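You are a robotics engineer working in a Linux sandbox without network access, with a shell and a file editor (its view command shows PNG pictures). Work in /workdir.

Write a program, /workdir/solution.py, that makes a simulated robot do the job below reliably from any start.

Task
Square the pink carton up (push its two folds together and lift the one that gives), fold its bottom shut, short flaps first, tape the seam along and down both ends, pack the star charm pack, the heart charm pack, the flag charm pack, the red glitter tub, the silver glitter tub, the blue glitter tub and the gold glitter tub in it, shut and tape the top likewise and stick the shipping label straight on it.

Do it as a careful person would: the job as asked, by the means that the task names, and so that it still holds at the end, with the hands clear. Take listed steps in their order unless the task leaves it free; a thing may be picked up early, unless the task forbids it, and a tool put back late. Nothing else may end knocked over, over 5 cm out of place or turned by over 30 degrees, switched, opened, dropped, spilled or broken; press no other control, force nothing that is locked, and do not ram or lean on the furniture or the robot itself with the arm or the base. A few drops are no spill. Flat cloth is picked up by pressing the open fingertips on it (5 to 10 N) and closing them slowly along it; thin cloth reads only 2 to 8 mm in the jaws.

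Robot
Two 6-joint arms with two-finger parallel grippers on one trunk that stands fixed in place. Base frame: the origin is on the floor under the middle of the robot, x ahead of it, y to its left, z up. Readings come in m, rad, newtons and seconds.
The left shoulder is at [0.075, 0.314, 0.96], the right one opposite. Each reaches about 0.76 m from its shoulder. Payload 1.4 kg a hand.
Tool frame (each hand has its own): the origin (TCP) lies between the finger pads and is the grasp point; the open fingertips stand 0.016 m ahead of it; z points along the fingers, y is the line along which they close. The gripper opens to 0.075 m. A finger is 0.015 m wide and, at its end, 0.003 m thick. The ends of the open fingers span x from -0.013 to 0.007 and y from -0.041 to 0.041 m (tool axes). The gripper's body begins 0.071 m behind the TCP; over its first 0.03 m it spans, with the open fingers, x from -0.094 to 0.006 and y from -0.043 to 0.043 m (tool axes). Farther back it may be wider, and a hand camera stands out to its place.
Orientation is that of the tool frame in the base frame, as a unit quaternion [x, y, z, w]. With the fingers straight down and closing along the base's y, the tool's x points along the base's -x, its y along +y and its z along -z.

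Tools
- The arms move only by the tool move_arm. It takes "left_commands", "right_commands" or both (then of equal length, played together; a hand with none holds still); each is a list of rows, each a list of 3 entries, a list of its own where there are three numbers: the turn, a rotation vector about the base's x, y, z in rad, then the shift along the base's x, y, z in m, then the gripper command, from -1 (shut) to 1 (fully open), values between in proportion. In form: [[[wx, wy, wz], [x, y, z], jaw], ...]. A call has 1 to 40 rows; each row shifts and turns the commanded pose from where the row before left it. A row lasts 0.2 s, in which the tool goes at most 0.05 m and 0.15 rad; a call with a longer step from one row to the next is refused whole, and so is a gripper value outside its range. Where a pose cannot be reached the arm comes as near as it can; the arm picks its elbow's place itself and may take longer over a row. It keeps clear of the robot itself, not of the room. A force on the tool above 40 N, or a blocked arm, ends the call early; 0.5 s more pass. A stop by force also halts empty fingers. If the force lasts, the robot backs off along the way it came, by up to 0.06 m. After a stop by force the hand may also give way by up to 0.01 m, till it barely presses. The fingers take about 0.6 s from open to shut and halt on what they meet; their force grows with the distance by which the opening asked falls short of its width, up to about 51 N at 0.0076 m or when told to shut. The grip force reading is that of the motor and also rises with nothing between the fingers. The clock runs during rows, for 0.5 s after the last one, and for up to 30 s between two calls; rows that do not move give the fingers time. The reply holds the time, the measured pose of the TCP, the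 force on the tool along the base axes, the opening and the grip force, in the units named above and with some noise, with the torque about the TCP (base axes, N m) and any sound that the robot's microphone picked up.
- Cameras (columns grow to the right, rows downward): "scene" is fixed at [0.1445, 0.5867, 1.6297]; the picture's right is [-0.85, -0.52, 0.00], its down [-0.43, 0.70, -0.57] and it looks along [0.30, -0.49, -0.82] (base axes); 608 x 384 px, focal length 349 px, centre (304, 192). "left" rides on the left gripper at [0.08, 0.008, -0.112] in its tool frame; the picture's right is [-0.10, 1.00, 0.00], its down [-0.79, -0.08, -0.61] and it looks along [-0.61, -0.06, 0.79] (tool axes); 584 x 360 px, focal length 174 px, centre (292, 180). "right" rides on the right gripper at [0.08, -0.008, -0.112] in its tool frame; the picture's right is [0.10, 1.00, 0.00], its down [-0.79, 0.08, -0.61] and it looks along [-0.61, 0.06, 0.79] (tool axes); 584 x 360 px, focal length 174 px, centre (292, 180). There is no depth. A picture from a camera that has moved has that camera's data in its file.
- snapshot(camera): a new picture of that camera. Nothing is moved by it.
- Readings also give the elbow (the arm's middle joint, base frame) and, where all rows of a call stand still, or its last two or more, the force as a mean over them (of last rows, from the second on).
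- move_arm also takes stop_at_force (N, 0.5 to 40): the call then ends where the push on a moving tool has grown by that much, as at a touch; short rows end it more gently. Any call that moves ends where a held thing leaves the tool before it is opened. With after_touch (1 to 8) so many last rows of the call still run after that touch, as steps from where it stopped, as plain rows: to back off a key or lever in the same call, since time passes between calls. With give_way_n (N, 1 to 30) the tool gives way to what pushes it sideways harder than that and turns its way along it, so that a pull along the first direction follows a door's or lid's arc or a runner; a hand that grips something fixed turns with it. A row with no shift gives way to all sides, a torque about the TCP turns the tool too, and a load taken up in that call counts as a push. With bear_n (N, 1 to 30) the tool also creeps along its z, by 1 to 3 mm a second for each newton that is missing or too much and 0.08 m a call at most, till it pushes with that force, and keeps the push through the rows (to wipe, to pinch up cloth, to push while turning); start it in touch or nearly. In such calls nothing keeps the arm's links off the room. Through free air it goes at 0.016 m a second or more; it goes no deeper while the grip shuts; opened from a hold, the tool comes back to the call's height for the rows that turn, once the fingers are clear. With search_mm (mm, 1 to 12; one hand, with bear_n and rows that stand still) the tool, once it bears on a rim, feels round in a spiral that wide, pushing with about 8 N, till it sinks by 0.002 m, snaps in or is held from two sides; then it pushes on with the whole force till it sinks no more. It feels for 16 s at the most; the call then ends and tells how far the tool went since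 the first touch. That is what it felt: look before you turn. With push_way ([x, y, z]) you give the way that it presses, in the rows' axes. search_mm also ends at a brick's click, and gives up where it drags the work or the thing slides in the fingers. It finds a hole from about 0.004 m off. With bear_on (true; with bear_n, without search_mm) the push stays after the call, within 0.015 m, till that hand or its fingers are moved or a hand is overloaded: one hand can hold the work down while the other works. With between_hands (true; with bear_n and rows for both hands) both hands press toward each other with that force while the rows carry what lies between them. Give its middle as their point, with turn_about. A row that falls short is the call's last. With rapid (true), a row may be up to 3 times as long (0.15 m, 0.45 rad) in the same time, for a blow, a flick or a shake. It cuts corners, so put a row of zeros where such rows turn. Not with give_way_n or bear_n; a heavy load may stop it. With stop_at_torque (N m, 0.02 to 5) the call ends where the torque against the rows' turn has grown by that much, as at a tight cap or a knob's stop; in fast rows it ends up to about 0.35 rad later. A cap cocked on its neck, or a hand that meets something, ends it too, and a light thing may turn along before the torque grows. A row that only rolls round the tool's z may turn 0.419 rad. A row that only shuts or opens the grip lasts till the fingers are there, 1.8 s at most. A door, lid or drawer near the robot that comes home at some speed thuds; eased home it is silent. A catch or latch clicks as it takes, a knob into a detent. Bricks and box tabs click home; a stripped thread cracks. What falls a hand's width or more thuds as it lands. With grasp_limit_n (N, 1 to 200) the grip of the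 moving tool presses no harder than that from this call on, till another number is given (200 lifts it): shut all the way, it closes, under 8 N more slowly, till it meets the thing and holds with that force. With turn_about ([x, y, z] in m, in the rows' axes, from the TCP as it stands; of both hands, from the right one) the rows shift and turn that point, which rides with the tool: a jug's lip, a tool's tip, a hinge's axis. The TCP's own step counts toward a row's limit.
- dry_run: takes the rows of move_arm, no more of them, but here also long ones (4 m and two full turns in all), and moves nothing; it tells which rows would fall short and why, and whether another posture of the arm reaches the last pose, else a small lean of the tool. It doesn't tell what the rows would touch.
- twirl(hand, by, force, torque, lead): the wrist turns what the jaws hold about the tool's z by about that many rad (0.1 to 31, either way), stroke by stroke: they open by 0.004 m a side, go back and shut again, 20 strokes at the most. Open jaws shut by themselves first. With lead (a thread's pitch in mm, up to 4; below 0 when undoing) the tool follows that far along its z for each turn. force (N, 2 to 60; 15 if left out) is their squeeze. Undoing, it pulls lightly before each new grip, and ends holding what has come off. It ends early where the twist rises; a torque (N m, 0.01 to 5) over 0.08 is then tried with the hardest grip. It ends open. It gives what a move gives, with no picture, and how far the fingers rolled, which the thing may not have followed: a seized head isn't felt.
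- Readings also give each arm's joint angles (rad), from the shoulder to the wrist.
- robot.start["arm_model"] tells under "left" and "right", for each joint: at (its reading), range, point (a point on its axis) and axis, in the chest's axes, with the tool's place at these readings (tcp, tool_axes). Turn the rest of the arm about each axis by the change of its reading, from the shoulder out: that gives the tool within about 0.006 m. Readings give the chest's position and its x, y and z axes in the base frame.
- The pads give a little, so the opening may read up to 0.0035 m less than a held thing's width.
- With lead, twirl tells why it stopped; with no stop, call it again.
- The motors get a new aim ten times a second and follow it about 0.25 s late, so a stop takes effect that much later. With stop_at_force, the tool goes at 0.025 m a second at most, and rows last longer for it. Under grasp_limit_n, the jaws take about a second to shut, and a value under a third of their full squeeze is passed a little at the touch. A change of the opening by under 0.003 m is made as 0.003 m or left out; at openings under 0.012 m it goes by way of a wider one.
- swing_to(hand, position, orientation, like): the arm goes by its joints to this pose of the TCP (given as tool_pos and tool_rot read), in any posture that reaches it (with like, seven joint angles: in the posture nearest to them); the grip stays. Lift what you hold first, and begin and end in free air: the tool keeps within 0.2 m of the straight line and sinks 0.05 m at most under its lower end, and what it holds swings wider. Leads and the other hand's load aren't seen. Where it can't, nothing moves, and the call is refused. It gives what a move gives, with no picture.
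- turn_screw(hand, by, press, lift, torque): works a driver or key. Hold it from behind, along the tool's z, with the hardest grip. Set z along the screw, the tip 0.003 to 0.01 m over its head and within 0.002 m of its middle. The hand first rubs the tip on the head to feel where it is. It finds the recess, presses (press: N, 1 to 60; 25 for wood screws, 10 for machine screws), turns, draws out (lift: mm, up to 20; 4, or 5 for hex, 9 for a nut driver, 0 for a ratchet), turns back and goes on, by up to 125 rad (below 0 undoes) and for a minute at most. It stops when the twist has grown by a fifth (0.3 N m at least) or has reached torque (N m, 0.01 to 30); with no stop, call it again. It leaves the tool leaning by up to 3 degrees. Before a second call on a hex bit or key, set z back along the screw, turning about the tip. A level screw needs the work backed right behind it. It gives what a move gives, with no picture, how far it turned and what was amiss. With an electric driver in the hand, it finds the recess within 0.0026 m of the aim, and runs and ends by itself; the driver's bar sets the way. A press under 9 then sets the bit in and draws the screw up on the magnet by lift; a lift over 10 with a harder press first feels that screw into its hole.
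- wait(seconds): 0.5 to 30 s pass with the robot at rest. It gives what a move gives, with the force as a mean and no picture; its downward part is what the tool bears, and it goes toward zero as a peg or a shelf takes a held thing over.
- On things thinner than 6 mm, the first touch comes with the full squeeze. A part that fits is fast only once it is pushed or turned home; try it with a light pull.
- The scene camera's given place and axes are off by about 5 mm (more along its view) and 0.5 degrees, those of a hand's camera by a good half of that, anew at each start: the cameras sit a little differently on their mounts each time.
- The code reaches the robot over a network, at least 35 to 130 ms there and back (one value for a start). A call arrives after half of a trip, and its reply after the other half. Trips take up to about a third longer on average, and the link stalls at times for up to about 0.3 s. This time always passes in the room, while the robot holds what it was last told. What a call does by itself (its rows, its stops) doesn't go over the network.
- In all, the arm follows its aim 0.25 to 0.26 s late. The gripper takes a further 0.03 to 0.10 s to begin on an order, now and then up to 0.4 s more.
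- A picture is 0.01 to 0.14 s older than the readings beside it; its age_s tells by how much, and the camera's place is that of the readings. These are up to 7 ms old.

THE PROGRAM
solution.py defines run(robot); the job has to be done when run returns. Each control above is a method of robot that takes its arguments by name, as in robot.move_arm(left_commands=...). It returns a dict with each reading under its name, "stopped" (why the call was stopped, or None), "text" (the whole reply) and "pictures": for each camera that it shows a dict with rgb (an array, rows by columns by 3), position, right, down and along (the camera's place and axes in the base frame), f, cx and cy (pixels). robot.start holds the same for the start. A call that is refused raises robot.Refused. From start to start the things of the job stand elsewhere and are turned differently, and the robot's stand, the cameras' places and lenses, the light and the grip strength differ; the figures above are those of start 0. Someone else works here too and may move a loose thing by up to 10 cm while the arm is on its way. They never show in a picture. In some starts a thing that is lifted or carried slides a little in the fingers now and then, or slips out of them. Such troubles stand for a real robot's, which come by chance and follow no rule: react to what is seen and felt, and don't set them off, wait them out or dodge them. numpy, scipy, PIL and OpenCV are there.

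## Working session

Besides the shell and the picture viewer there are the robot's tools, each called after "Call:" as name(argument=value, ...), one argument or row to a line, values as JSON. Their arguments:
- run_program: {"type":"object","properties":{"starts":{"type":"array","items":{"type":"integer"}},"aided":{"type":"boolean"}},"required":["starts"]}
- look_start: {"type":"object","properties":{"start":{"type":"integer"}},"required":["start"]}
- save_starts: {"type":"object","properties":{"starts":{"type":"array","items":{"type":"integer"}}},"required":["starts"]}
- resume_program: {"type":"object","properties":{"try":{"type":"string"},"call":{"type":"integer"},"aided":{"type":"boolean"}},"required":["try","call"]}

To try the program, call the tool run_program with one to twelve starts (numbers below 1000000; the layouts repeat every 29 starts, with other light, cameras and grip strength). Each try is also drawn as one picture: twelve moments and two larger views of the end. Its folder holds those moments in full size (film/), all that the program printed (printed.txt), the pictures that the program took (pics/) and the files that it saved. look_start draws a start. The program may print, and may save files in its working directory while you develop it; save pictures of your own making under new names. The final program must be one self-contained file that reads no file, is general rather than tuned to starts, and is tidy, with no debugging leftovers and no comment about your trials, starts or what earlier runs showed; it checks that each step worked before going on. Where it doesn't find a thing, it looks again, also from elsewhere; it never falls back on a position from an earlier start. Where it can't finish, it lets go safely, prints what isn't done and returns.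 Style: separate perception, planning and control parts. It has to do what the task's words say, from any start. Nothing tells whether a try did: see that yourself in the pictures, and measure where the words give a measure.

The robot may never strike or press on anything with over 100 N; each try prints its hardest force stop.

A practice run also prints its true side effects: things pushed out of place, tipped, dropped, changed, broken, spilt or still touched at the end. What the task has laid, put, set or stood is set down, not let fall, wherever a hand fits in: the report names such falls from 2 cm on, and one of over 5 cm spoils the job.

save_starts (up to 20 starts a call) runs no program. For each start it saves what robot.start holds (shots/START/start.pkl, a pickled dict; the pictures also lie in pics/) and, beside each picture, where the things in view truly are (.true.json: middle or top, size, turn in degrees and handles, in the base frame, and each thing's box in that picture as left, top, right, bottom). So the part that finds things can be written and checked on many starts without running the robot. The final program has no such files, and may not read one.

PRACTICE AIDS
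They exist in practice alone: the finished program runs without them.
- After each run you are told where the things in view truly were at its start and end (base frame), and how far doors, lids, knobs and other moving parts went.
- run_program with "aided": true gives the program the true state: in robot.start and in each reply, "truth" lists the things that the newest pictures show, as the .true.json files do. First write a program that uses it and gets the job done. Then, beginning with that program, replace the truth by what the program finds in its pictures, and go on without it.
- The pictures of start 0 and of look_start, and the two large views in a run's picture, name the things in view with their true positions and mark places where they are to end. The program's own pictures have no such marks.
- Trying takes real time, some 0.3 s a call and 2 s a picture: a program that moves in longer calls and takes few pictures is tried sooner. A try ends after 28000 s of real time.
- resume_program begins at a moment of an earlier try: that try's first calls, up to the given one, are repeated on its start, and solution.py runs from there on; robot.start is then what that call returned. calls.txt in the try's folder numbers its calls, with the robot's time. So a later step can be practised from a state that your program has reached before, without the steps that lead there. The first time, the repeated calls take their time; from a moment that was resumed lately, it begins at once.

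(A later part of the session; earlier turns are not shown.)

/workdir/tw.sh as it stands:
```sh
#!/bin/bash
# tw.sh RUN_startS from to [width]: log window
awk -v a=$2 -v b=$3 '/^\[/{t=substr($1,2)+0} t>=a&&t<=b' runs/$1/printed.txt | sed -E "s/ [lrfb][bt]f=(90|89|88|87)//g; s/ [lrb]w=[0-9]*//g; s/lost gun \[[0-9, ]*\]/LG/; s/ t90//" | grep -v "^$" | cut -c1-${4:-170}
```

```bash
cd /workdir; ./tw.sh 064_start50 425 525 190 | grep -v -E "pack \[|tub \[" | sed -E "s/ G\([-0-9,]*\)//; s/ dG\([-0-9,]*\)//; s/ w2[0-9]//" | head -90
```

```text
[428] lower:259 r(489,-587,792) e(-1,9,6) F(-5,7,1) R(354,-144,-125) Rt(334,-136,-150) | C(545,-105,866) y139 bbf=42 fbf=51
/workdir/gt.py:8: RuntimeWarning: invalid value encountered in arccos
  return np.r_[(R@vec(-0.094,-0.0175,0)-(vec(*t['handles'][0])-t['centre']))*1e3, (np.degrees(np.arccos(R[2,2]))-t['tilt'])*2, wrap(bearing(R[:,0])-t['yaw'])*2*np.hypot(*R[:2,0])]
[429] lower:261 r(488,-594,774) e(-2,2,0) F(-4,2,6) R(359,-150,-150) Rt(358,-143,-149) | C(545,-105,866) y139 bbf=42 fbf=51
[430] lower:264 r(490,-595,775) e(0,1,2) F(-6,6,4) R(362,-150,-147) Rt(359,-143,-149) | C(545,-105,866) y139 bbf=42 fbf=51
[432] let_go:41 r(491,-595,775) e(1,0,1) F(2,-2,1) w60 | C(545,-105,866) y139 bbf=42 fbf=51
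[433] let_go:42 r(480,-607,839) e(3,-2,-4) F(1,-1,-2) w60 | C(545,-105,866) y139 bbf=42 fbf=51
   gun [90] (525,-550,769) y35 d(7,0,0) err(3,-2,0) -0.5
   gun [91] (526,-555,769) y35 d(-2,-5,0) err(4,-7,0) -1.5
[441] descend:25 r(485,-601,789) e(-3,1,1) F(-2,2,1) w60 | C(545,-105,866) y139 bbf=42 fbf=51
[442] descend:27 r(489,-601,769) e(-1,0,1) F(-1,1,4) w60 | C(545,-105,866) y139 bbf=42 fbf=51
[443] descend:31 r(490,-603,762) e(0,-2,-1) F(-6,4,4) w60 | C(545,-105,866) y139 bbf=42 fbf=51
[445] grip:35 r(492,-602,762) e(1,-2,-1) F(0,-2,5) | C(545,-105,866) y139 bbf=42 fbf=51
[446] take:222 r(491,-607,792) e(0,-7,-11) F(0,0,-7) R(377,-153,-124) Rt(369,-144,-116) | C(545,-105,866) y139 bbf=42 fbf=51
   in hand [92] d(3,0,3)(0,-1,0) roller err(0,-2,-7)
   carton [93, 94] (496,-165) y-41 l-0 f(55,42,88,88) a0.67 n138 err(1,-2,1) 0.2 | C(545,-105,866) y139 bbf=42 fbf=51
   carton [93, 94] (496,-165) y-41 l-0 f(55,42,88,88) a0.67 n138 err(1,-2,1) 0.2 | C(545,-105,866) y139 bbf=42 fbf=51
[460] hold_shut:218 l(435,-110,984) e(-2,3,-6) F(6,-8,2) w75 R(157,-14,-7) Rt(159,-20,-10) | C(545,-105,866) y139 bbf=42 fbf=51
[462] hold_shut:221 l(437,-113,970) e(0,0,1) F(0,1,2) w63 R(158,-14,-7) Rt(159,-20,-10) | C(546,-104,866) y139 bbf=52 fbf=54
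[463] hold_shut:221 l(436,-115,958) e(-1,-2,0) F(2,-3,7) w50 R(158,-14,-7) Rt(159,-20,-10) | C(549,-103,866) y138 bbf=62 fbf=70
[464] hold_shut:221 l(437,-114,946) e(0,-1,0) F(2,-4,9) w42 R(158,-14,-7) Rt(157,-20,-10) | C(549,-103,866) y138 bbf=76 fbf=79
[465] hold_shut:221 l(438,-113,935) e(1,0,0) F(-1,1,8) w38 R(158,-14,-7) Rt(158,-20,-10) | C(549,-103,866) y138
[467] start:67 r(595,-241,1066) e(0,-1,0) F(-2,-1,-3) R(144,-3,-56) Rt(122,-27,-96) | C(549,-103,866) y138
[468] start:68 l(437,-113,933) e(1,0,-2) F(-2,3,7) w38 R(142,-2,-59) Rt(147,-6,-58) | C(549,-103,866) y138
[469] start:70 r(588,-235,1058) e(0,-1,-8) F(7,-1,-2) R(126,-3,-64) Rt(130,-7,-64) | C(549,-103,866) y138
[470] start:71 r(583,-229,1065) e(-1,1,-1) F(10,-5,-1) R(121,2,-57) Rt(118,-2,-57) | C(547,-101,869) y138
[472] start:71 r(582,-227,1066) e(0,1,0) F(10,-5,-2) R(119,3,-56) Rt(117,-3,-57) | C(546,-101,869) y139
      ! {'heard': 'rip'}
[473] start:72 r(579,-222,1080) e(1,3,0) F(4,-4,-8) R(118,8,-42) Rt(116,3,-43) | C(545,-100,870) y139
      ! {'heard': 'rip'}
[474] start:74 r(577,-219,1097) e(2,3,0) F(6,-4,-6) R(117,9,-25) Rt(116,4,-26) | C(545,-100,870) y139
      ! {'heard': 'rip'}
[475] start:74 r(571,-212,1116) e(3,4,1) F(4,-3,-8) R(114,11,-6) Rt(114,5,-6) | C(544,-99,871) y139
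[476] lay_strip:111 r(565,-211,1121) e(4,-1,-6) F(4,-4,-6) R(113,2,0) Rt(114,-3,-2) | C(543,-99,872) y139 t91
[478] lay_strip:111 r(550,-204,1121) e(5,-8,-11) F(10,-3,-1) R(106,-10,2) Rt(112,-16,2) | C(543,-99,872) y139 t91
[479] lay_strip:112 r(538,-196,1115) e(11,-15,-7) F(8,-3,-1) R(105,-12,0) Rt(112,-18,1) | C(543,-99,872) y138 t91
[481] lay_strip:112 r(515,-176,1120) e(14,-18,2) F(11,-7,-1) R(90,-11,9) Rt(102,-17,13) | C(538,-93,877) y138 t91
[484] steady:85 l(515,-93,960) e(3,2,0) F(-8,4,-2) w0 R(2,-17,-24) Rt(5,-21,-25) | C(545,-4,866) y119 bbf=52 fbf=52
[486] steady:87 l(500,-87,910) e(-12,8,-25) F(-4,0,9) w0 R(0,-17,-25) Rt(3,-21,-25) | C(542,14,866) y123 bbf=53 lbf=110
[488] lay_strip:114 r(431,-113,1099) e(-12,-5,-18) F(8,-3,0) R(-19,-27,-13) Rt(-13,-33,-12) | C(541,15,866) y121 bbf=52 lbf=111
[491] lay_strip:114 r(387,-74,1070) e(1,-15,-7) F(5,-8,3) R(-24,-22,-15) Rt(-14,-38,-8) | C(542,15,866) y121 bbf=52 lbf=111
      ! {'heard': 'snap'}
[493] lay_strip:114 r(324,1,1041) e(-19,22,-18) F(0,0,-2) R(-136,18,-54) Rt(-138,-12,-55) | C(544,18,866) y120 bbf=49 lbf=114 rbf=92
[495] lay_strip:115 r(303,21,1046) e(-10,17,-7) F(-1,-4,-5) R(-144,21,-36) Rt(-140,-8,-33) | C(544,18,866) y120 bbf=49 lbf=114 rbf=92
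[496] round_edge:95 r(301,20,1063) e(-2,7,10) F(-1,-4,-6) R(-127,15,-4) Rt(-122,-16,2) | C(544,18,866) y120 bbf=49 lbf=114 rbf=92
[497] round_edge:97 r(293,27,1065) e(1,5,15) F(-1,-5,-6) R(-135,15,1) Rt(-132,-15,4) | C(544,18,866) y120 bbf=49 lbf=114 rbf=92
[498] round_edge:98 r(293,23,1038) e(1,1,6) F(0,-1,-2) R(-131,4,-24) Rt(-130,-24,-21) | C(544,18,866) y120 bbf=49 lbf=114 rbf=92
[500] round_edge:97 r(288,27,1049) e(1,2,-1) F(1,0,-6) R(-141,4,-17) Rt(-140,-27,-15) | C(544,18,866) y120 bbf=49 lbf=114 rbf=92
[501] round_edge:98 r(286,24,1030) e(-1,-2,-2) F(1,-2,-1) R(-139,-4,-35) Rt(-138,-33,-29) | C(544,18,866) y120 bbf=49 lbf=114 rbf=92
[502] round_edge:100 r(297,16,1029) e(0,-2,-3) F(0,5,-3) R(-127,-5,-38) Rt(-129,-33,-33) | C(544,18,866) y120 bbf=49 lbf=114 rbf=92
[503] round_edge:101 r(304,6,1034) e(4,-9,2) F(0,4,-3) R(-106,-12,-22) Rt(-102,-44,-13) | C(544,18,866) y120 bbf=49 lbf=114 rbf=92
[505] round_edge:97 r(299,16,1049) e(2,-3,0) F(0,0,-7) R(-125,-1,-16) Rt(-124,-31,-13) | C(544,18,866) y120 bbf=49 lbf=114 rbf=92
[506] round_edge:98 r(295,17,1030) e(-2,-1,-1) F(0,0,-1) R(-128,-5,-34) Rt(-127,-33,-29) | C(544,18,866) y120 bbf=49 lbf=114 rbf=92
[507] round_edge:100 r(309,7,1027) e(-1,1,-4) F(1,4,-3) R(-113,-2,-39) Rt(-113,-29,-34) | C(544,18,866) y120 bbf=49 lbf=114 rbf=92
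[508] round_edge:101 r(319,-4,1035) e(6,-8,3) F(0,4,-4) R(-89,-8,-22) Rt(-85,-39,-12) | C(544,18,866) y120 bbf=49 lbf=114 rbf=92
## TROUBLE call 478 t=508 tape the bottom: the roller doesn't get round the edge ['tape:133', 'lay_strip:116', 'round_edge:105']
Trying again: the roller doesn't get round the edge.
[510] back_off:52 l(494,-61,953) e(-2,2,-5) F(6,-3,-2) w0 r(297,-12,1083) e(0,1,-3) F(1,-1,-8) R(-100,-28,26) Rt(-101,-58,30) | C(544,28,866) y122 bbf=46 fbf=53
[520] lower:259 r(481,-602,773) e(-1,0,0) F(-2,2,-3) R(358,-154,-139) Rt(354,-154,-110) | C(544,28,866) y122 bbf=46 fbf=53
[521] lower:261 r(480,-602,761) e(-2,0,1) F(-4,4,4) R(358,-155,-148) Rt(353,-150,-131) | C(544,28,866) y122 bbf=46 fbf=53
[522] lower:264 r(481,-601,761) e(-1,1,1) F(-1,-1,5) R(357,-153,-148) Rt(353,-150,-131) | C(544,28,866) y122 bbf=46 fbf=53
[524] let_go:41 r(482,-602,762) e(0,0,1) F(1,-1,2) w60 | C(544,28,866) y122 bbf=46 fbf=53
[525] let_go:42 r(477,-610,827) e(3,-3,-4) F(1,0,-2) w60 | C(544,28,866) y122 bbf=46 fbf=53
   gun [95] (524,-551,769) y40 d(6,0,0) err(5,-6,0) -0.9
   carton [96, 97, 98] (488,-149) y-36 l-15 f(90,90,90,90) a0.01 n3 err(-26,-135,1) 10.3 | C(542,57,866) y134 bbf=46 fbf=51
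   carton [96, 97, 98] (485,0) y-46 l1 f(90,91,90,90) a0.55 n144 err(-1,-4,1) -0.4 | C(542,57,866) y134 bbf=46 fbf=51
   carton [96, 97, 98] (505,-152) y-46 l1 f(55,26,88,88) a0.06 n12 err(19,-157,1) -0.3 | C(542,57,866) y134 bbf=46 fbf=51
   carton [96, 97, 98] (484,1) y-47 l0 f(56,50,88,88) a0.71 n183 err(-2,-4,1) -0.7 | C(542,57,866) y134 bbf=46 fbf=51
   carton [99, 100, 101] (485,5) y-46 l1 f(60,45,88,88) a0.77 n244 err(0,0,1) -0.4 | C(542,57,866) y134 bbf=46 fbf=51
   gun [102] (531,-549,769) y41 d(6,-3,0) err(12,-4,0) 0.3
```

```bash
cd /workdir; ls; wc -l prog/*.py
```

```text
__pycache__
build.py
calib.pkl
calib.py
calib2.py
calib3.py
cks.py
corr.pkl
dev.py
dry.py
dry_more.py
e1.py
e2.py
e3.py
e4.py
e5.py
e70.py
e71.py
e72.py
e73.py
e74.py
ed.py
edges.pkl
evh.py
evp.py
evt.py
fa.py
fa2.py
fa3.py
fake.py
fake2.py
fk.py
gd.py
gh.py
gi.py
gt.py
gv.py
lay.py
mont.py
pics
poses.pkl
pp.sh
pr.sh
probe_gun.py
prog
prog_b1
prog_b2
prog_b3
prog_b4
prog_b5
rect.py
rs.py
rs2.py
runs
rw.py
seg.sh
sh.py
shots
show.py
solution.py
src
start0
stray.py
stub.py
t1.py
t10.py
t11.py
t12.py
t13.py
t14.py
t15.py
t16.py
t17.py
t18.py
t19.py
t2.py
t20.py
t21.py
t22.py
t23.py
t24.py
t25.py
t26.py
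t27.py
t28.py
t29.py
t2b.py
t3.py
t30.py
t31.py
t32.py
t33.py
t34.py
t35.py
t36.py
t37.py
t38.py
t39.py
t4.py
t40.py
t41.py
t42.py
t43.py
t44.py
t45.py
t46.py
t47.py
t48.py
t5.py
t50.py
t51.py
t52.py
t5b.py
t6.py
t60.py
t61.py
t62.py
t63.py
t64.py
t65.py
t66.py
t67.py
t7.py
t8.py
t9.py
tl.sh
top.py
tp.py
tr.sh
tv.py
tw.sh
up.py
v
v2.py
vk.py
vv.py
vw.py
worlds.pkl
worlds_old.pkl
   239 prog/a_geometry.py
   244 prog/b_things.py
   284 prog/c_sight.py
   287 prog/d_finders.py
    47 prog/e_routes.py
   729 prog/f_poses.py
   226 prog/g_rig.py
   197 prog/h_eyes.py
   336 prog/i_carry.py
   222 prog/j_folds.py
    76 prog/k_turn.py
   139 prog/l_tape.py
    69 prog/m_pack.py
    73 prog/n_label.py
   115 prog/z_job.py
  3283 total
```

```bash
cd /workdir; cat prog/l_tape.py
```

```text
from k_turn import *

# ---------------------------------------------------------------------------------------------------------------------
# Control: taping
# ---------------------------------------------------------------------------------------------------------------------


class Taper(Worker):
    """Tapes the seam of the end that is up: the right hand rolls the gun, the left one holds the carton.

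    The tape is heard to rip as it unrolls, and to snap where a strip ends. `whole` is set once one is laid in a piece.
    """

    FORCE, FIRM, EASED = 5.5, 7.5, 4.8

    def __init__(self, rig, eyes, gunner, folder, turner):
        super().__init__(rig, eyes)
        self.gunner, self.folder, self.turner = gunner, folder, turner
        self.seam, self.stops, self.whole = None, 0, False

    def tool(self, station, out=0.0):
        return self.seam.gun(station, out) @ self.gunner.held

    def gun(self):
        return self.rig.pose("right") @ inv(self.gunner.held)

    def go_on(self, motion):
        """Repeats a motion that is stopped, a few times in all, as the tape ties the gun to the carton till it is cut."""
        while True:
            try:
                return motion()
            except Trouble:
                self.stops += 1
                if self.stops > 3 or not self.gunner.holds():
                    raise

    def glide(self, station, out):
        self.go_on(lambda: self.rig.track({"right": self.tool(station, out)}, speed=0.05))

    def press(self, station, force):
        self.go_on(lambda: self.rig.move({"right": (self.tool(station), -force * self.seam.normal(station))}, speed=0.05))

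    def roll(self, stations, force=FORCE, gain=0.0):
        """Leads the roller through stations with an even force. It can be steered only where it rolls along the top."""
        for station in stations:
            self.press(station, force)
            self.seam.feel(station, self.gun())
            self.rig.hands["right"].aim = self.tool(station)
            self.rig.correct("right", gain=gain)

    def prepare(self):
        """Takes the gun to the far end of the carton, and shuts the flaps."""
        scene, gunner = self.scene, self.gunner
        if not Seam(scene.carton).within_reach():
            self.turner.swivel(SLANT - 2)
        self.go({"left": vantage("left", scene.carton, scene.solids())})
        gunner.take_for_taping(scene.working_room())
        self.go({"right": Seam(scene.carton).gun(Seam.READY) @ gunner.held})
        gunner.gauge()
        self.eyes.carton(scene.carton, ["left"], lean=2)
        self.folder.hold_shut()
        self.seam, self.stops = Seam(scene.carton), 0

    def start(self):
        """Presses the tape's end on the far wall and rolls up it, harder each time till the tape has taken."""
        rig = self.rig
        rig.track({"right": [self.tool(Seam.READY), self.tool(Seam.START, 0.015)]}, speed=0.1)
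        rig.move({"left": -14 * Z})
        for force in (self.FORCE, 7, 8.5):
            self.glide(Seam.START, 0.006)
            self.roll([Seam.START] * 2, force)
            self.roll(Seam.RISE[:1], force)
            rig.heard = ""
            self.roll(Seam.RISE[1:], force)
            if "rip" in rig.heard and "snap" not in rig.heard:
                return
            self.glide(Seam.RISE[-1], 0.012)
        raise Trouble("the tape doesn't take")

    def steady(self):
        """Takes the left fingers off the flaps, which the tape now holds, and bears down beside the tape's way."""
        rig, carton = self.rig, self.scene.carton
        rig.relax("left")
        first, *rest = crossing(carton)
        rig.move({"left": [first, SHUT, *rest]}, speed=0.12)
        rig.correct("left")
        rig.move({"left": [steadying(carton, 0.002), (steadying(carton), -18 * Z)]}, speed=0.05)
        rig.correct("left", gain=0.5)

    def round_edge(self):
        """Draws the roller clear of the near edge, off which the soft wrist would snap, and presses it on just below."""
        def below(margin):
            return self.seam.miss(Seam.UNDER, self.gun())[2] < margin

        self.press(Seam.BRINK, 0.25 * self.FORCE)
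        for out in (0.01, 0.016, 0.022):
            self.glide(Seam.BEYOND, out)
            self.glide(Seam.UNDER, out)
            if below(0.007):
                self.glide(Seam.UNDER, 0.004)
                self.roll([Seam.UNDER], self.EASED)
                if below(0.009):
                    return
            self.rig.relax("right")
        raise Trouble("the roller doesn't get round the edge")

    def lay_strip(self):
        self.prepare()
        rig = self.rig
        self.start()
        self.roll(Seam.CREST, (self.FORCE + self.FIRM) / 2)
        self.roll(Seam.ONSET, self.FIRM, gain=0.5)
        self.go_on(self.steady)
        self.roll(Seam.RUN[:-1], self.FIRM, gain=0.5)
        self.roll(Seam.RUN[-1:], gain=0.5)
        self.round_edge()
        self.roll(Seam.FALL[:1], self.EASED)
        torn, rig.heard = "snap" in rig.heard, ""
        for last in Seam.FALL[1:] + Seam.CUT:
            self.roll([last], self.EASED)
            if "snap" in rig.heard:
                break
        rig.relax()
        rig.move({"right": self.tool(last, 0.02)}, speed=0.06)
        above = shifted(self.tool(last, 0.03), 0.09 * Z)
        rig.move({"left": steadying(self.scene.carton, 0.05), "right": [above, shifted(above, vec(0, -0.13, 0.02))]}, speed=0.15)
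        expect("snap" in rig.heard, "the tape was not cut")
        expect(not torn, "the tape tore on the way")
        self.whole = True

    def tape(self):
        if not self.whole:
            self.lay_strip()
            self.gunner.put(self.gunner.berth)
        self.rig.travel({"right": past_far_end(self.scene.carton, self.scene.solids())}, self.scene.solids())
        far = self.eyes.view("right")
        carton = self.eyes.carton(self.scene.carton, lean=2)
        self.whole = False
        expect(min(tape_cover([far, *self.eyes.latest], carton)) > 0.55, "the tape doesn't lie along the seam and down both walls")
```

```bash
cd /workdir; cat prog/z_job.py; cat prog/h_eyes.py
```

```text
from n_label import *

# ---------------------------------------------------------------------------------------------------------------------
# The job
# ---------------------------------------------------------------------------------------------------------------------


class Job:
    ATTEMPTS = 4

    def __init__(self, robot):
        optics = Optics(robot.start["pictures"], {hand: read_pose(robot.start, hand) for hand in HANDS})
        self.rig = Rig(robot, optics.biases)
        self.eyes = Eyes(self.rig, optics)
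        self.porter, self.gunner, self.folder, self.turner, self.labeller = (
            skill(self.rig, self.eyes) for skill in (Porter, Gunner, Folder, Turner, Labeller))
        self.taper = Taper(self.rig, self.eyes, self.gunner, self.folder, self.turner)
        self.packer = Packer(self.rig, self.eyes, self.porter)
        self.troubles = Trouble, robot.Refused, ValueError, IndexError

    def steps(self):
        return [("find the things", self.eyes.survey),
                ("lay the gun aside", self.gun_aside),
                ("make room", self.make_room),
                ("square the carton up", self.with_room(self.folder.square)),
                ("stand it bottom up", self.with_room(self.folder.stand)),
                ("fold the bottom's short flaps", self.folder.fold_short_flaps),
                ("start the bottom's first long flap", self.with_room(self.folder.start_long_flap)),
                ("fold the bottom's long flaps", self.folder.fold_long_flaps),
                ("tape the bottom", self.taper.tape),
                ("lay the carton on its side", self.with_room(self.turner.lay_down)),
                ("stand it upright", self.with_room(self.folder.stand)),
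                ("open its top wide", self.packer.flare),
                *((f"pack {count} of the goods", partial(self.packer.pack, count)) for count in range(1, len(GOODS) + 1)),
                ("fold the top's short flaps", self.folder.fold_short_flaps),
                ("start the top's first long flap", self.folder.start_long_flap),
                ("fold the top's long flaps", self.folder.fold_long_flaps),
                ("tape the top", self.taper.tape),
                ("stick the label on", self.labeller.stick),
                ("smooth the label down", self.labeller.smooth),
                ("put the gun back", self.gunner.put_back)]

    def keep_out(self):
        scene = self.eyes.scene
        if scene.carton.lean < 80:
            return scene.working_room()
        flat = squaring_place(scene)
        return scene.working_room() + Folds(flat).room() + ([flat.solid()] if apart(flat, scene.carton) else [])

    def with_room(self, step):
        """A step that moves the carton about, done once whatever has got into its way is cleared off."""
        def cleared():
            self.gunner.make_room(self.keep_out(), slack=0.015)
            self.porter.clear(self.keep_out())
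            step()

        return cleared

    def gun_aside(self):
        self.gunner.make_room(self.keep_out())

    def make_room(self):
        self.porter.make_room(self.keep_out())

    def let_go(self):
        """Draws the hands back from their work and puts down what they hold; returns the hands that are free."""
        porter, gunner = self.porter, self.gunner
        porter.back_off(porter.take_stock() + gunner.take_stock() + self.labeller.take_stock())
        if porter.burden:
            porter.set_down(*porter.burden)
        if gunner.held is not None:
            gunner.put(gunner.berth)
        return [hand for hand in HANDS if hand not in self.labeller.take_stock()]

    def recover(self):
        """After a step has gone wrong, frees the hands and sees how things stand."""
        hands = self.let_go()
        if self.eyes.scene is not None:
            self.eyes.carton_anew(hands)
            self.gunner.retrieve(self.keep_out())

    def persist(self, step):
        for attempt in range(1, self.ATTEMPTS + 1):
            try:
                if attempt > 1:
                    self.recover()
                return step()
            except self.troubles as trouble:
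                if attempt == self.ATTEMPTS:
                    raise
                print(f"Trying again: {trouble}.")

    def withdraw(self, unfinished):
        for _ in range(self.ATTEMPTS):
            try:
                if unfinished:
                    self.let_go()
                return self.rig.travel(REST, UNSURVEYED if self.eyes.scene is None else self.eyes.scene.solids())
            except self.troubles as trouble:
                print(f"While withdrawing: {trouble}.")

    def run(self):
        steps = self.steps()
        while steps:
            try:
                self.persist(steps[0][1])
            except self.troubles as trouble:
                print(f"Giving up: {trouble}. Not done: {'; '.join(words for words, _ in steps)}.")
                break
            steps.pop(0)
        self.withdraw(unfinished=bool(steps))


def run(robot):
    Job(robot).run()
from g_rig import *

# ---------------------------------------------------------------------------------------------------------------------
# Looking: moving the cameras to where they can see, and keeping the scene up to date
# ---------------------------------------------------------------------------------------------------------------------

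LABEL_AREA = (0.45, -0.2), (0.85, 0.35)


class Eyes:
    def __init__(self, rig, optics):
        self.rig, self.optics, self.scene, self.latest = rig, optics, None, []

    def view(self, camera, hide_loads=True):
        arms = np.vstack([self.rig.spheres(hand, hide_loads) for hand in HANDS if hand != camera])
        return self.optics.view(camera, self.rig.snapshot(camera), self.rig.opening(camera) if camera in HANDS else 0, arms)

    def tour(self, hand, poses, solids):
        views = []
        for T in poses:
            self.rig.travel({hand: T}, solids, OPEN)
            views.append(self.view(hand))
        self.rig.travel({hand: REST[hand]}, solids)
        return views

    def survey(self):
        """Calibrates the arms on the flat carton and finds everything."""
        self.rig.travel(REST, UNSURVEYED, OPEN)
        views = [self.view("scene")]
        for hand, above in zip(HANDS, (OVER_GOODS, OVER_GUN)):
            views += self.tour(hand, [ARMS[hand].pose(vec(*q)) for q in CALIBRATION[hand]] + above, UNSURVEYED)
        guess = search_carton(views[:1], Carton(vec(0.45, -0.18), -90, 88, standing=False), 0.18, 30)
        carton, agreement = self.optics.calibrate(views, fit_carton(views[:1], guess, 0, 0)[0])
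        expect(agreement > 0.7, "the flat carton is not found")
        self.rig.set_biases(self.optics.biases)
        gun = find_gun(views, [0])
        expect(gun is not None, "the tape gun is not found")
        label, score = find_thing(views, LABEL, *LABEL_AREA)
        expect(score > 0.5, "the shipping label is not found")
        front, side = table_edges(views)
        goods = find_goods(views, GOODS, front, [label.place])
        known = [carton.solid(), *Gun.solids(gun), *feeder(label), *(thing.solid() for thing in goods.values())]
        self.scene = Scene(carton, goods, gun, gun, label, front, side, find_clutter(views, front, side, known) + feeder(label))

    def carton(self, guess, hands=HANDS, lean=6.0, loose=()):
        """Looks at the carton with the fixed camera and from the given hands, which go to where they see it well.

        `loose` names the flaps whose angles are to be measured.
        """
        scene = self.scene
        scene.carton, scene.becoming = guess, (scene.carton, *scene.becoming)[:4]
        self.rig.travel({hand: vantage(hand, guess, scene.solids()) for hand in hands}, scene.solids())
        views = self.latest = [self.view(camera) for camera in ("scene", *hands)]
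        doubts = [12 if side in loose else 2 for side in SIDES]
        carton, fit = fit_carton(views, guess, lean, doubts)
        if fit.agreement < 0.75:
            other = fit_carton(views, search_carton(views, guess, 0.12, 30), lean, doubts)
            carton, fit = max((carton, fit), other, key=lambda found: found[1].count)
        for again in (True, False):
            fitted, carton = carton, carton.folded(**{side: flap_angle(views, carton, side, guess.angle(side)) for side in loose})
            if not again or max(abs(np.subtract(carton.flaps, fitted.flaps))) < 9:
                break
            carton, fit = fit_carton(views, carton, lean, 2)
        expect(fit.agreement > 0.45, "the carton is not seen as it should be")
        scene.carton, scene.becoming = carton, ()
        self.follow_goods()
        return carton

    def carton_anew(self, hands):
        """Finds the carton wherever it has got to, in whichever of its possible shapes."""
        scene = self.scene
        self.rig.travel({hand: REST[hand] for hand in hands}, scene.solids() + [shape.solid() for shape in scene.becoming])
        views = [self.view(camera) for camera in ("scene", *hands)]
        found = [fit_carton(views, guess, 12, [12 if side in shape.loose() else 1 for side in SIDES])
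                 for shape in (scene.carton, *scene.becoming) for guess in (shape, search_carton(views, shape, 0.12, 45))]
        best = max(found, key=lambda option: option[1].count * option[1].agreement)[0]
        self.carton(best, hands, lean=8, loose=best.loose())

    def glance(self, *hands):
        """The carton as seen from where the hands are now, or None if it isn't about where it was."""
        self.latest = [self.view(camera) for camera in ("scene", *hands)]
        carton, fit = fit_carton(self.latest, self.scene.carton, 0, 3)
        return carton if fit.agreement > 0.5 else None

    def follow_goods(self):
        """Notes where goods near the carton now stand if the latest views show them moved; tells whether any were."""
        scene, moved = self.scene, False
        views = [view.without(scene.carton.parts()) for view in self.latest]
        for kind, thing in list(scene.goods.items()):
            taken = [other.place for other in (scene.label, *scene.goods.values()) if other is not thing]
            near = clearance(footprint(thing), scene.working_room()) < 0.11 and not thing.fallen
            if near and find_thing(views, kind, thing.place - 0.02, thing.place + 0.02, taken)[1] < 0.55:
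                seen, score = find_thing(views, kind, thing.place - 0.1, thing.place + 0.1, taken)
                if score > 0.72:
                    scene.goods[kind], moved = seen, True
        return moved

    def check_unmoved(self, *hands):
        """Makes sure, before the hands touch the carton, that it and the goods near it still stand where they did."""
        carton = self.glance(*hands)
        expect(carton is not None and np.linalg.norm(carton.place - self.scene.carton.place) < 0.012, "the carton has been moved")
        expect(not self.follow_goods(), "some of the goods have been moved")

    def goods(self, kinds):
        """Looks for goods whose place is not known: on the table, in the open carton, and lastly for any that have fallen over."""
        def lost():
            return [kind for kind in kinds if kind in scene.missing()]

        scene = self.scene
        for kind in kinds:
            scene.goods.pop(kind, None)
        self.rig.travel(REST, scene.solids())
        views = [self.view("scene")]
        tall = scene.carton.parts() + [solid.corners() for solid in scene.clutter if solid.corners()[:, 2].max() > TABLE + 0.15]
        for hand, poses in (("left", OVER_GOODS), ("right", [vantage("right", scene.carton, scene.solids())])):
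            views += self.tour(hand, [T for T in poses if merit(hand, [T], scene.solids(), 0.075) > 0.5], scene.solids())
            taken = [thing.place for thing in (scene.label, *scene.goods.values(), *scene.decoys)]
            for thing in find_goods([view.without(tall) for view in views], lost(), scene.front, taken).values():
                scene.recognise(thing)
            if not lost():
                return
        if scene.carton.floored and scene.carton.standing:
            scene.packed += tuple(self.inside(lost()))
        for kind in lost():
            scene.goods[kind] = self.fallen(kind, views)

    def fallen(self, kind, views):
        """A thing that lies on the table in a way in which it isn't recognised, as a hand sees it from above."""
        scene = self.scene
        known = scene.solids("table")[len(STAND):]
        for place, _ in find_lumps(views, vec(scene.front + 0.005, -0.35), vec(scene.front + 0.42, scene.side - 0.005), known)[:3]:
            hand, T = overhead(place, scene.solids())
            low = np.maximum(place - 0.07, (scene.front + 0.005, -1))
            for found in find_lumps(self.tour(hand, [T], scene.solids()), low, place + 0.07, known):
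                if np.linalg.norm(found[0] - place) < 0.035:
                    return Thing(kind, *found, fallen=True)
        raise Trouble(f"the {kind.name} is not found")

    def inside(self, kinds):
        """Those of the goods that are seen to stand in the open carton."""
        carton, solids = self.scene.carton, self.scene.solids()
        self.rig.travel({"left": REST["left"], "right": over_carton("right", carton, solids)}, solids, OPEN)
        taken = [Stowage.way(carton, kind)[-1][:2, 3] for kind in self.scene.packed]
        views, span = [self.view("right")], vec(0.07, 0.1)
        return [kind for kind in kinds if find_thing(views, kind, carton.place - span, carton.place + span, taken, TABLE + Stowage.FLOOR)[1] > 0.55]

    def thing(self, hand, thing):
        """A thing as a hand above it sees it: about where it was, unless it plainly stands farther off; or None."""
        if thing.fallen:
            return thing
        views, taken = [self.view(hand)], [other.place for other in self.scene.goods.values() if other.kind != thing.kind]
        seen, score = find_thing(views, thing.kind, thing.place - 0.02, thing.place + 0.02, taken)
        if score < 0.75 and (moved := find_thing(views, thing.kind, thing.place - 0.11, thing.place + 0.11, taken))[1] > 0.8:
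            seen, score = moved
        turn = wrap(seen.yaw - thing.yaw, thing.kind.symmetry) if thing.kind.symmetry else 0.0
        return replace(seen, yaw=thing.yaw + turn) if score > 0.52 else None

    def gun(self, guess):
        """Looks at the gun under the right hand, and farther round if it isn't there."""
        seen = gun_near([self.view("right")], guess)
        self.scene.gun = self.lost_gun() if seen is None else seen
        expect(Gun.attitude(self.scene.gun) == Gun.attitude(guess), "the tape gun has fallen over")

    def lost_gun(self):
        """The pose of the gun, wherever and however it lies, as it is seen from all round and then from above."""
        solids = self.scene.solids()
        views = [self.view("scene"), *self.tour("right", ROUND_GUN + OVER_GUN[:1], solids)]
        G = find_gun(views, Gun.ATTITUDES)
        if G is not None:
            hand, T = overhead(apply(G, Gun.GRIP)[:2], solids + Gun.solids(G))
            G = find_gun(views + self.tour(hand, [T], solids + Gun.solids(G)), Gun.ATTITUDES)
        expect(G is not None, "the tape gun is not found")
        return G

    def label(self):
        """Looks closely at the label on its feeder, and farther round if it isn't there."""
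        scene = self.scene
        target = vec(*scene.label.place, TABLE + LABEL.height)
        options = [eye(target, 0.23, pointing(yaw, pitch)) for pitch in (30, 40, 50) for yaw in (-15, -30)]
        self.rig.travel({"left": max(options, key=lambda T: merit("left", [T], scene.solids(), 0.075))}, scene.solids(), OPEN)
        label, score = find_thing([self.view("left")], LABEL, scene.label.place - 0.02, scene.label.place + 0.02)
        if score < 0.5:
            label, score = find_thing([self.view("scene"), *self.tour("left", OVER_GOODS, scene.solids())], LABEL, *LABEL_AREA)
        expect(score > 0.5, "the shipping label is not found")
        scene.label = label

    def label_on_feeder(self):
        """Tells whether the left hand, which is above the dark feeder, still sees white on it."""
        view, label = self.view("left"), self.scene.label
        rgb, seen = view.lookup(apply(upright(label.place, wrap(label.yaw, 180)), grid((0, -0.022), (0.04, 0.024), LABEL.height, 0.004)))
        return seen.any() and (rgb[seen].min(1) > 0.7 * view.table_grey()).mean() > 0.5

    def label_on(self, carton):
        """The label on the carton's top as the latest views of the carton show it, or None."""
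        place = Sticker.place(carton)[:3, 3]
        label, score = find_thing(self.latest, LABEL, place[:2] - 0.02, place[:2] + 0.02, base=place[2] - LABEL.height)
        return label if score > 0.5 else None
```

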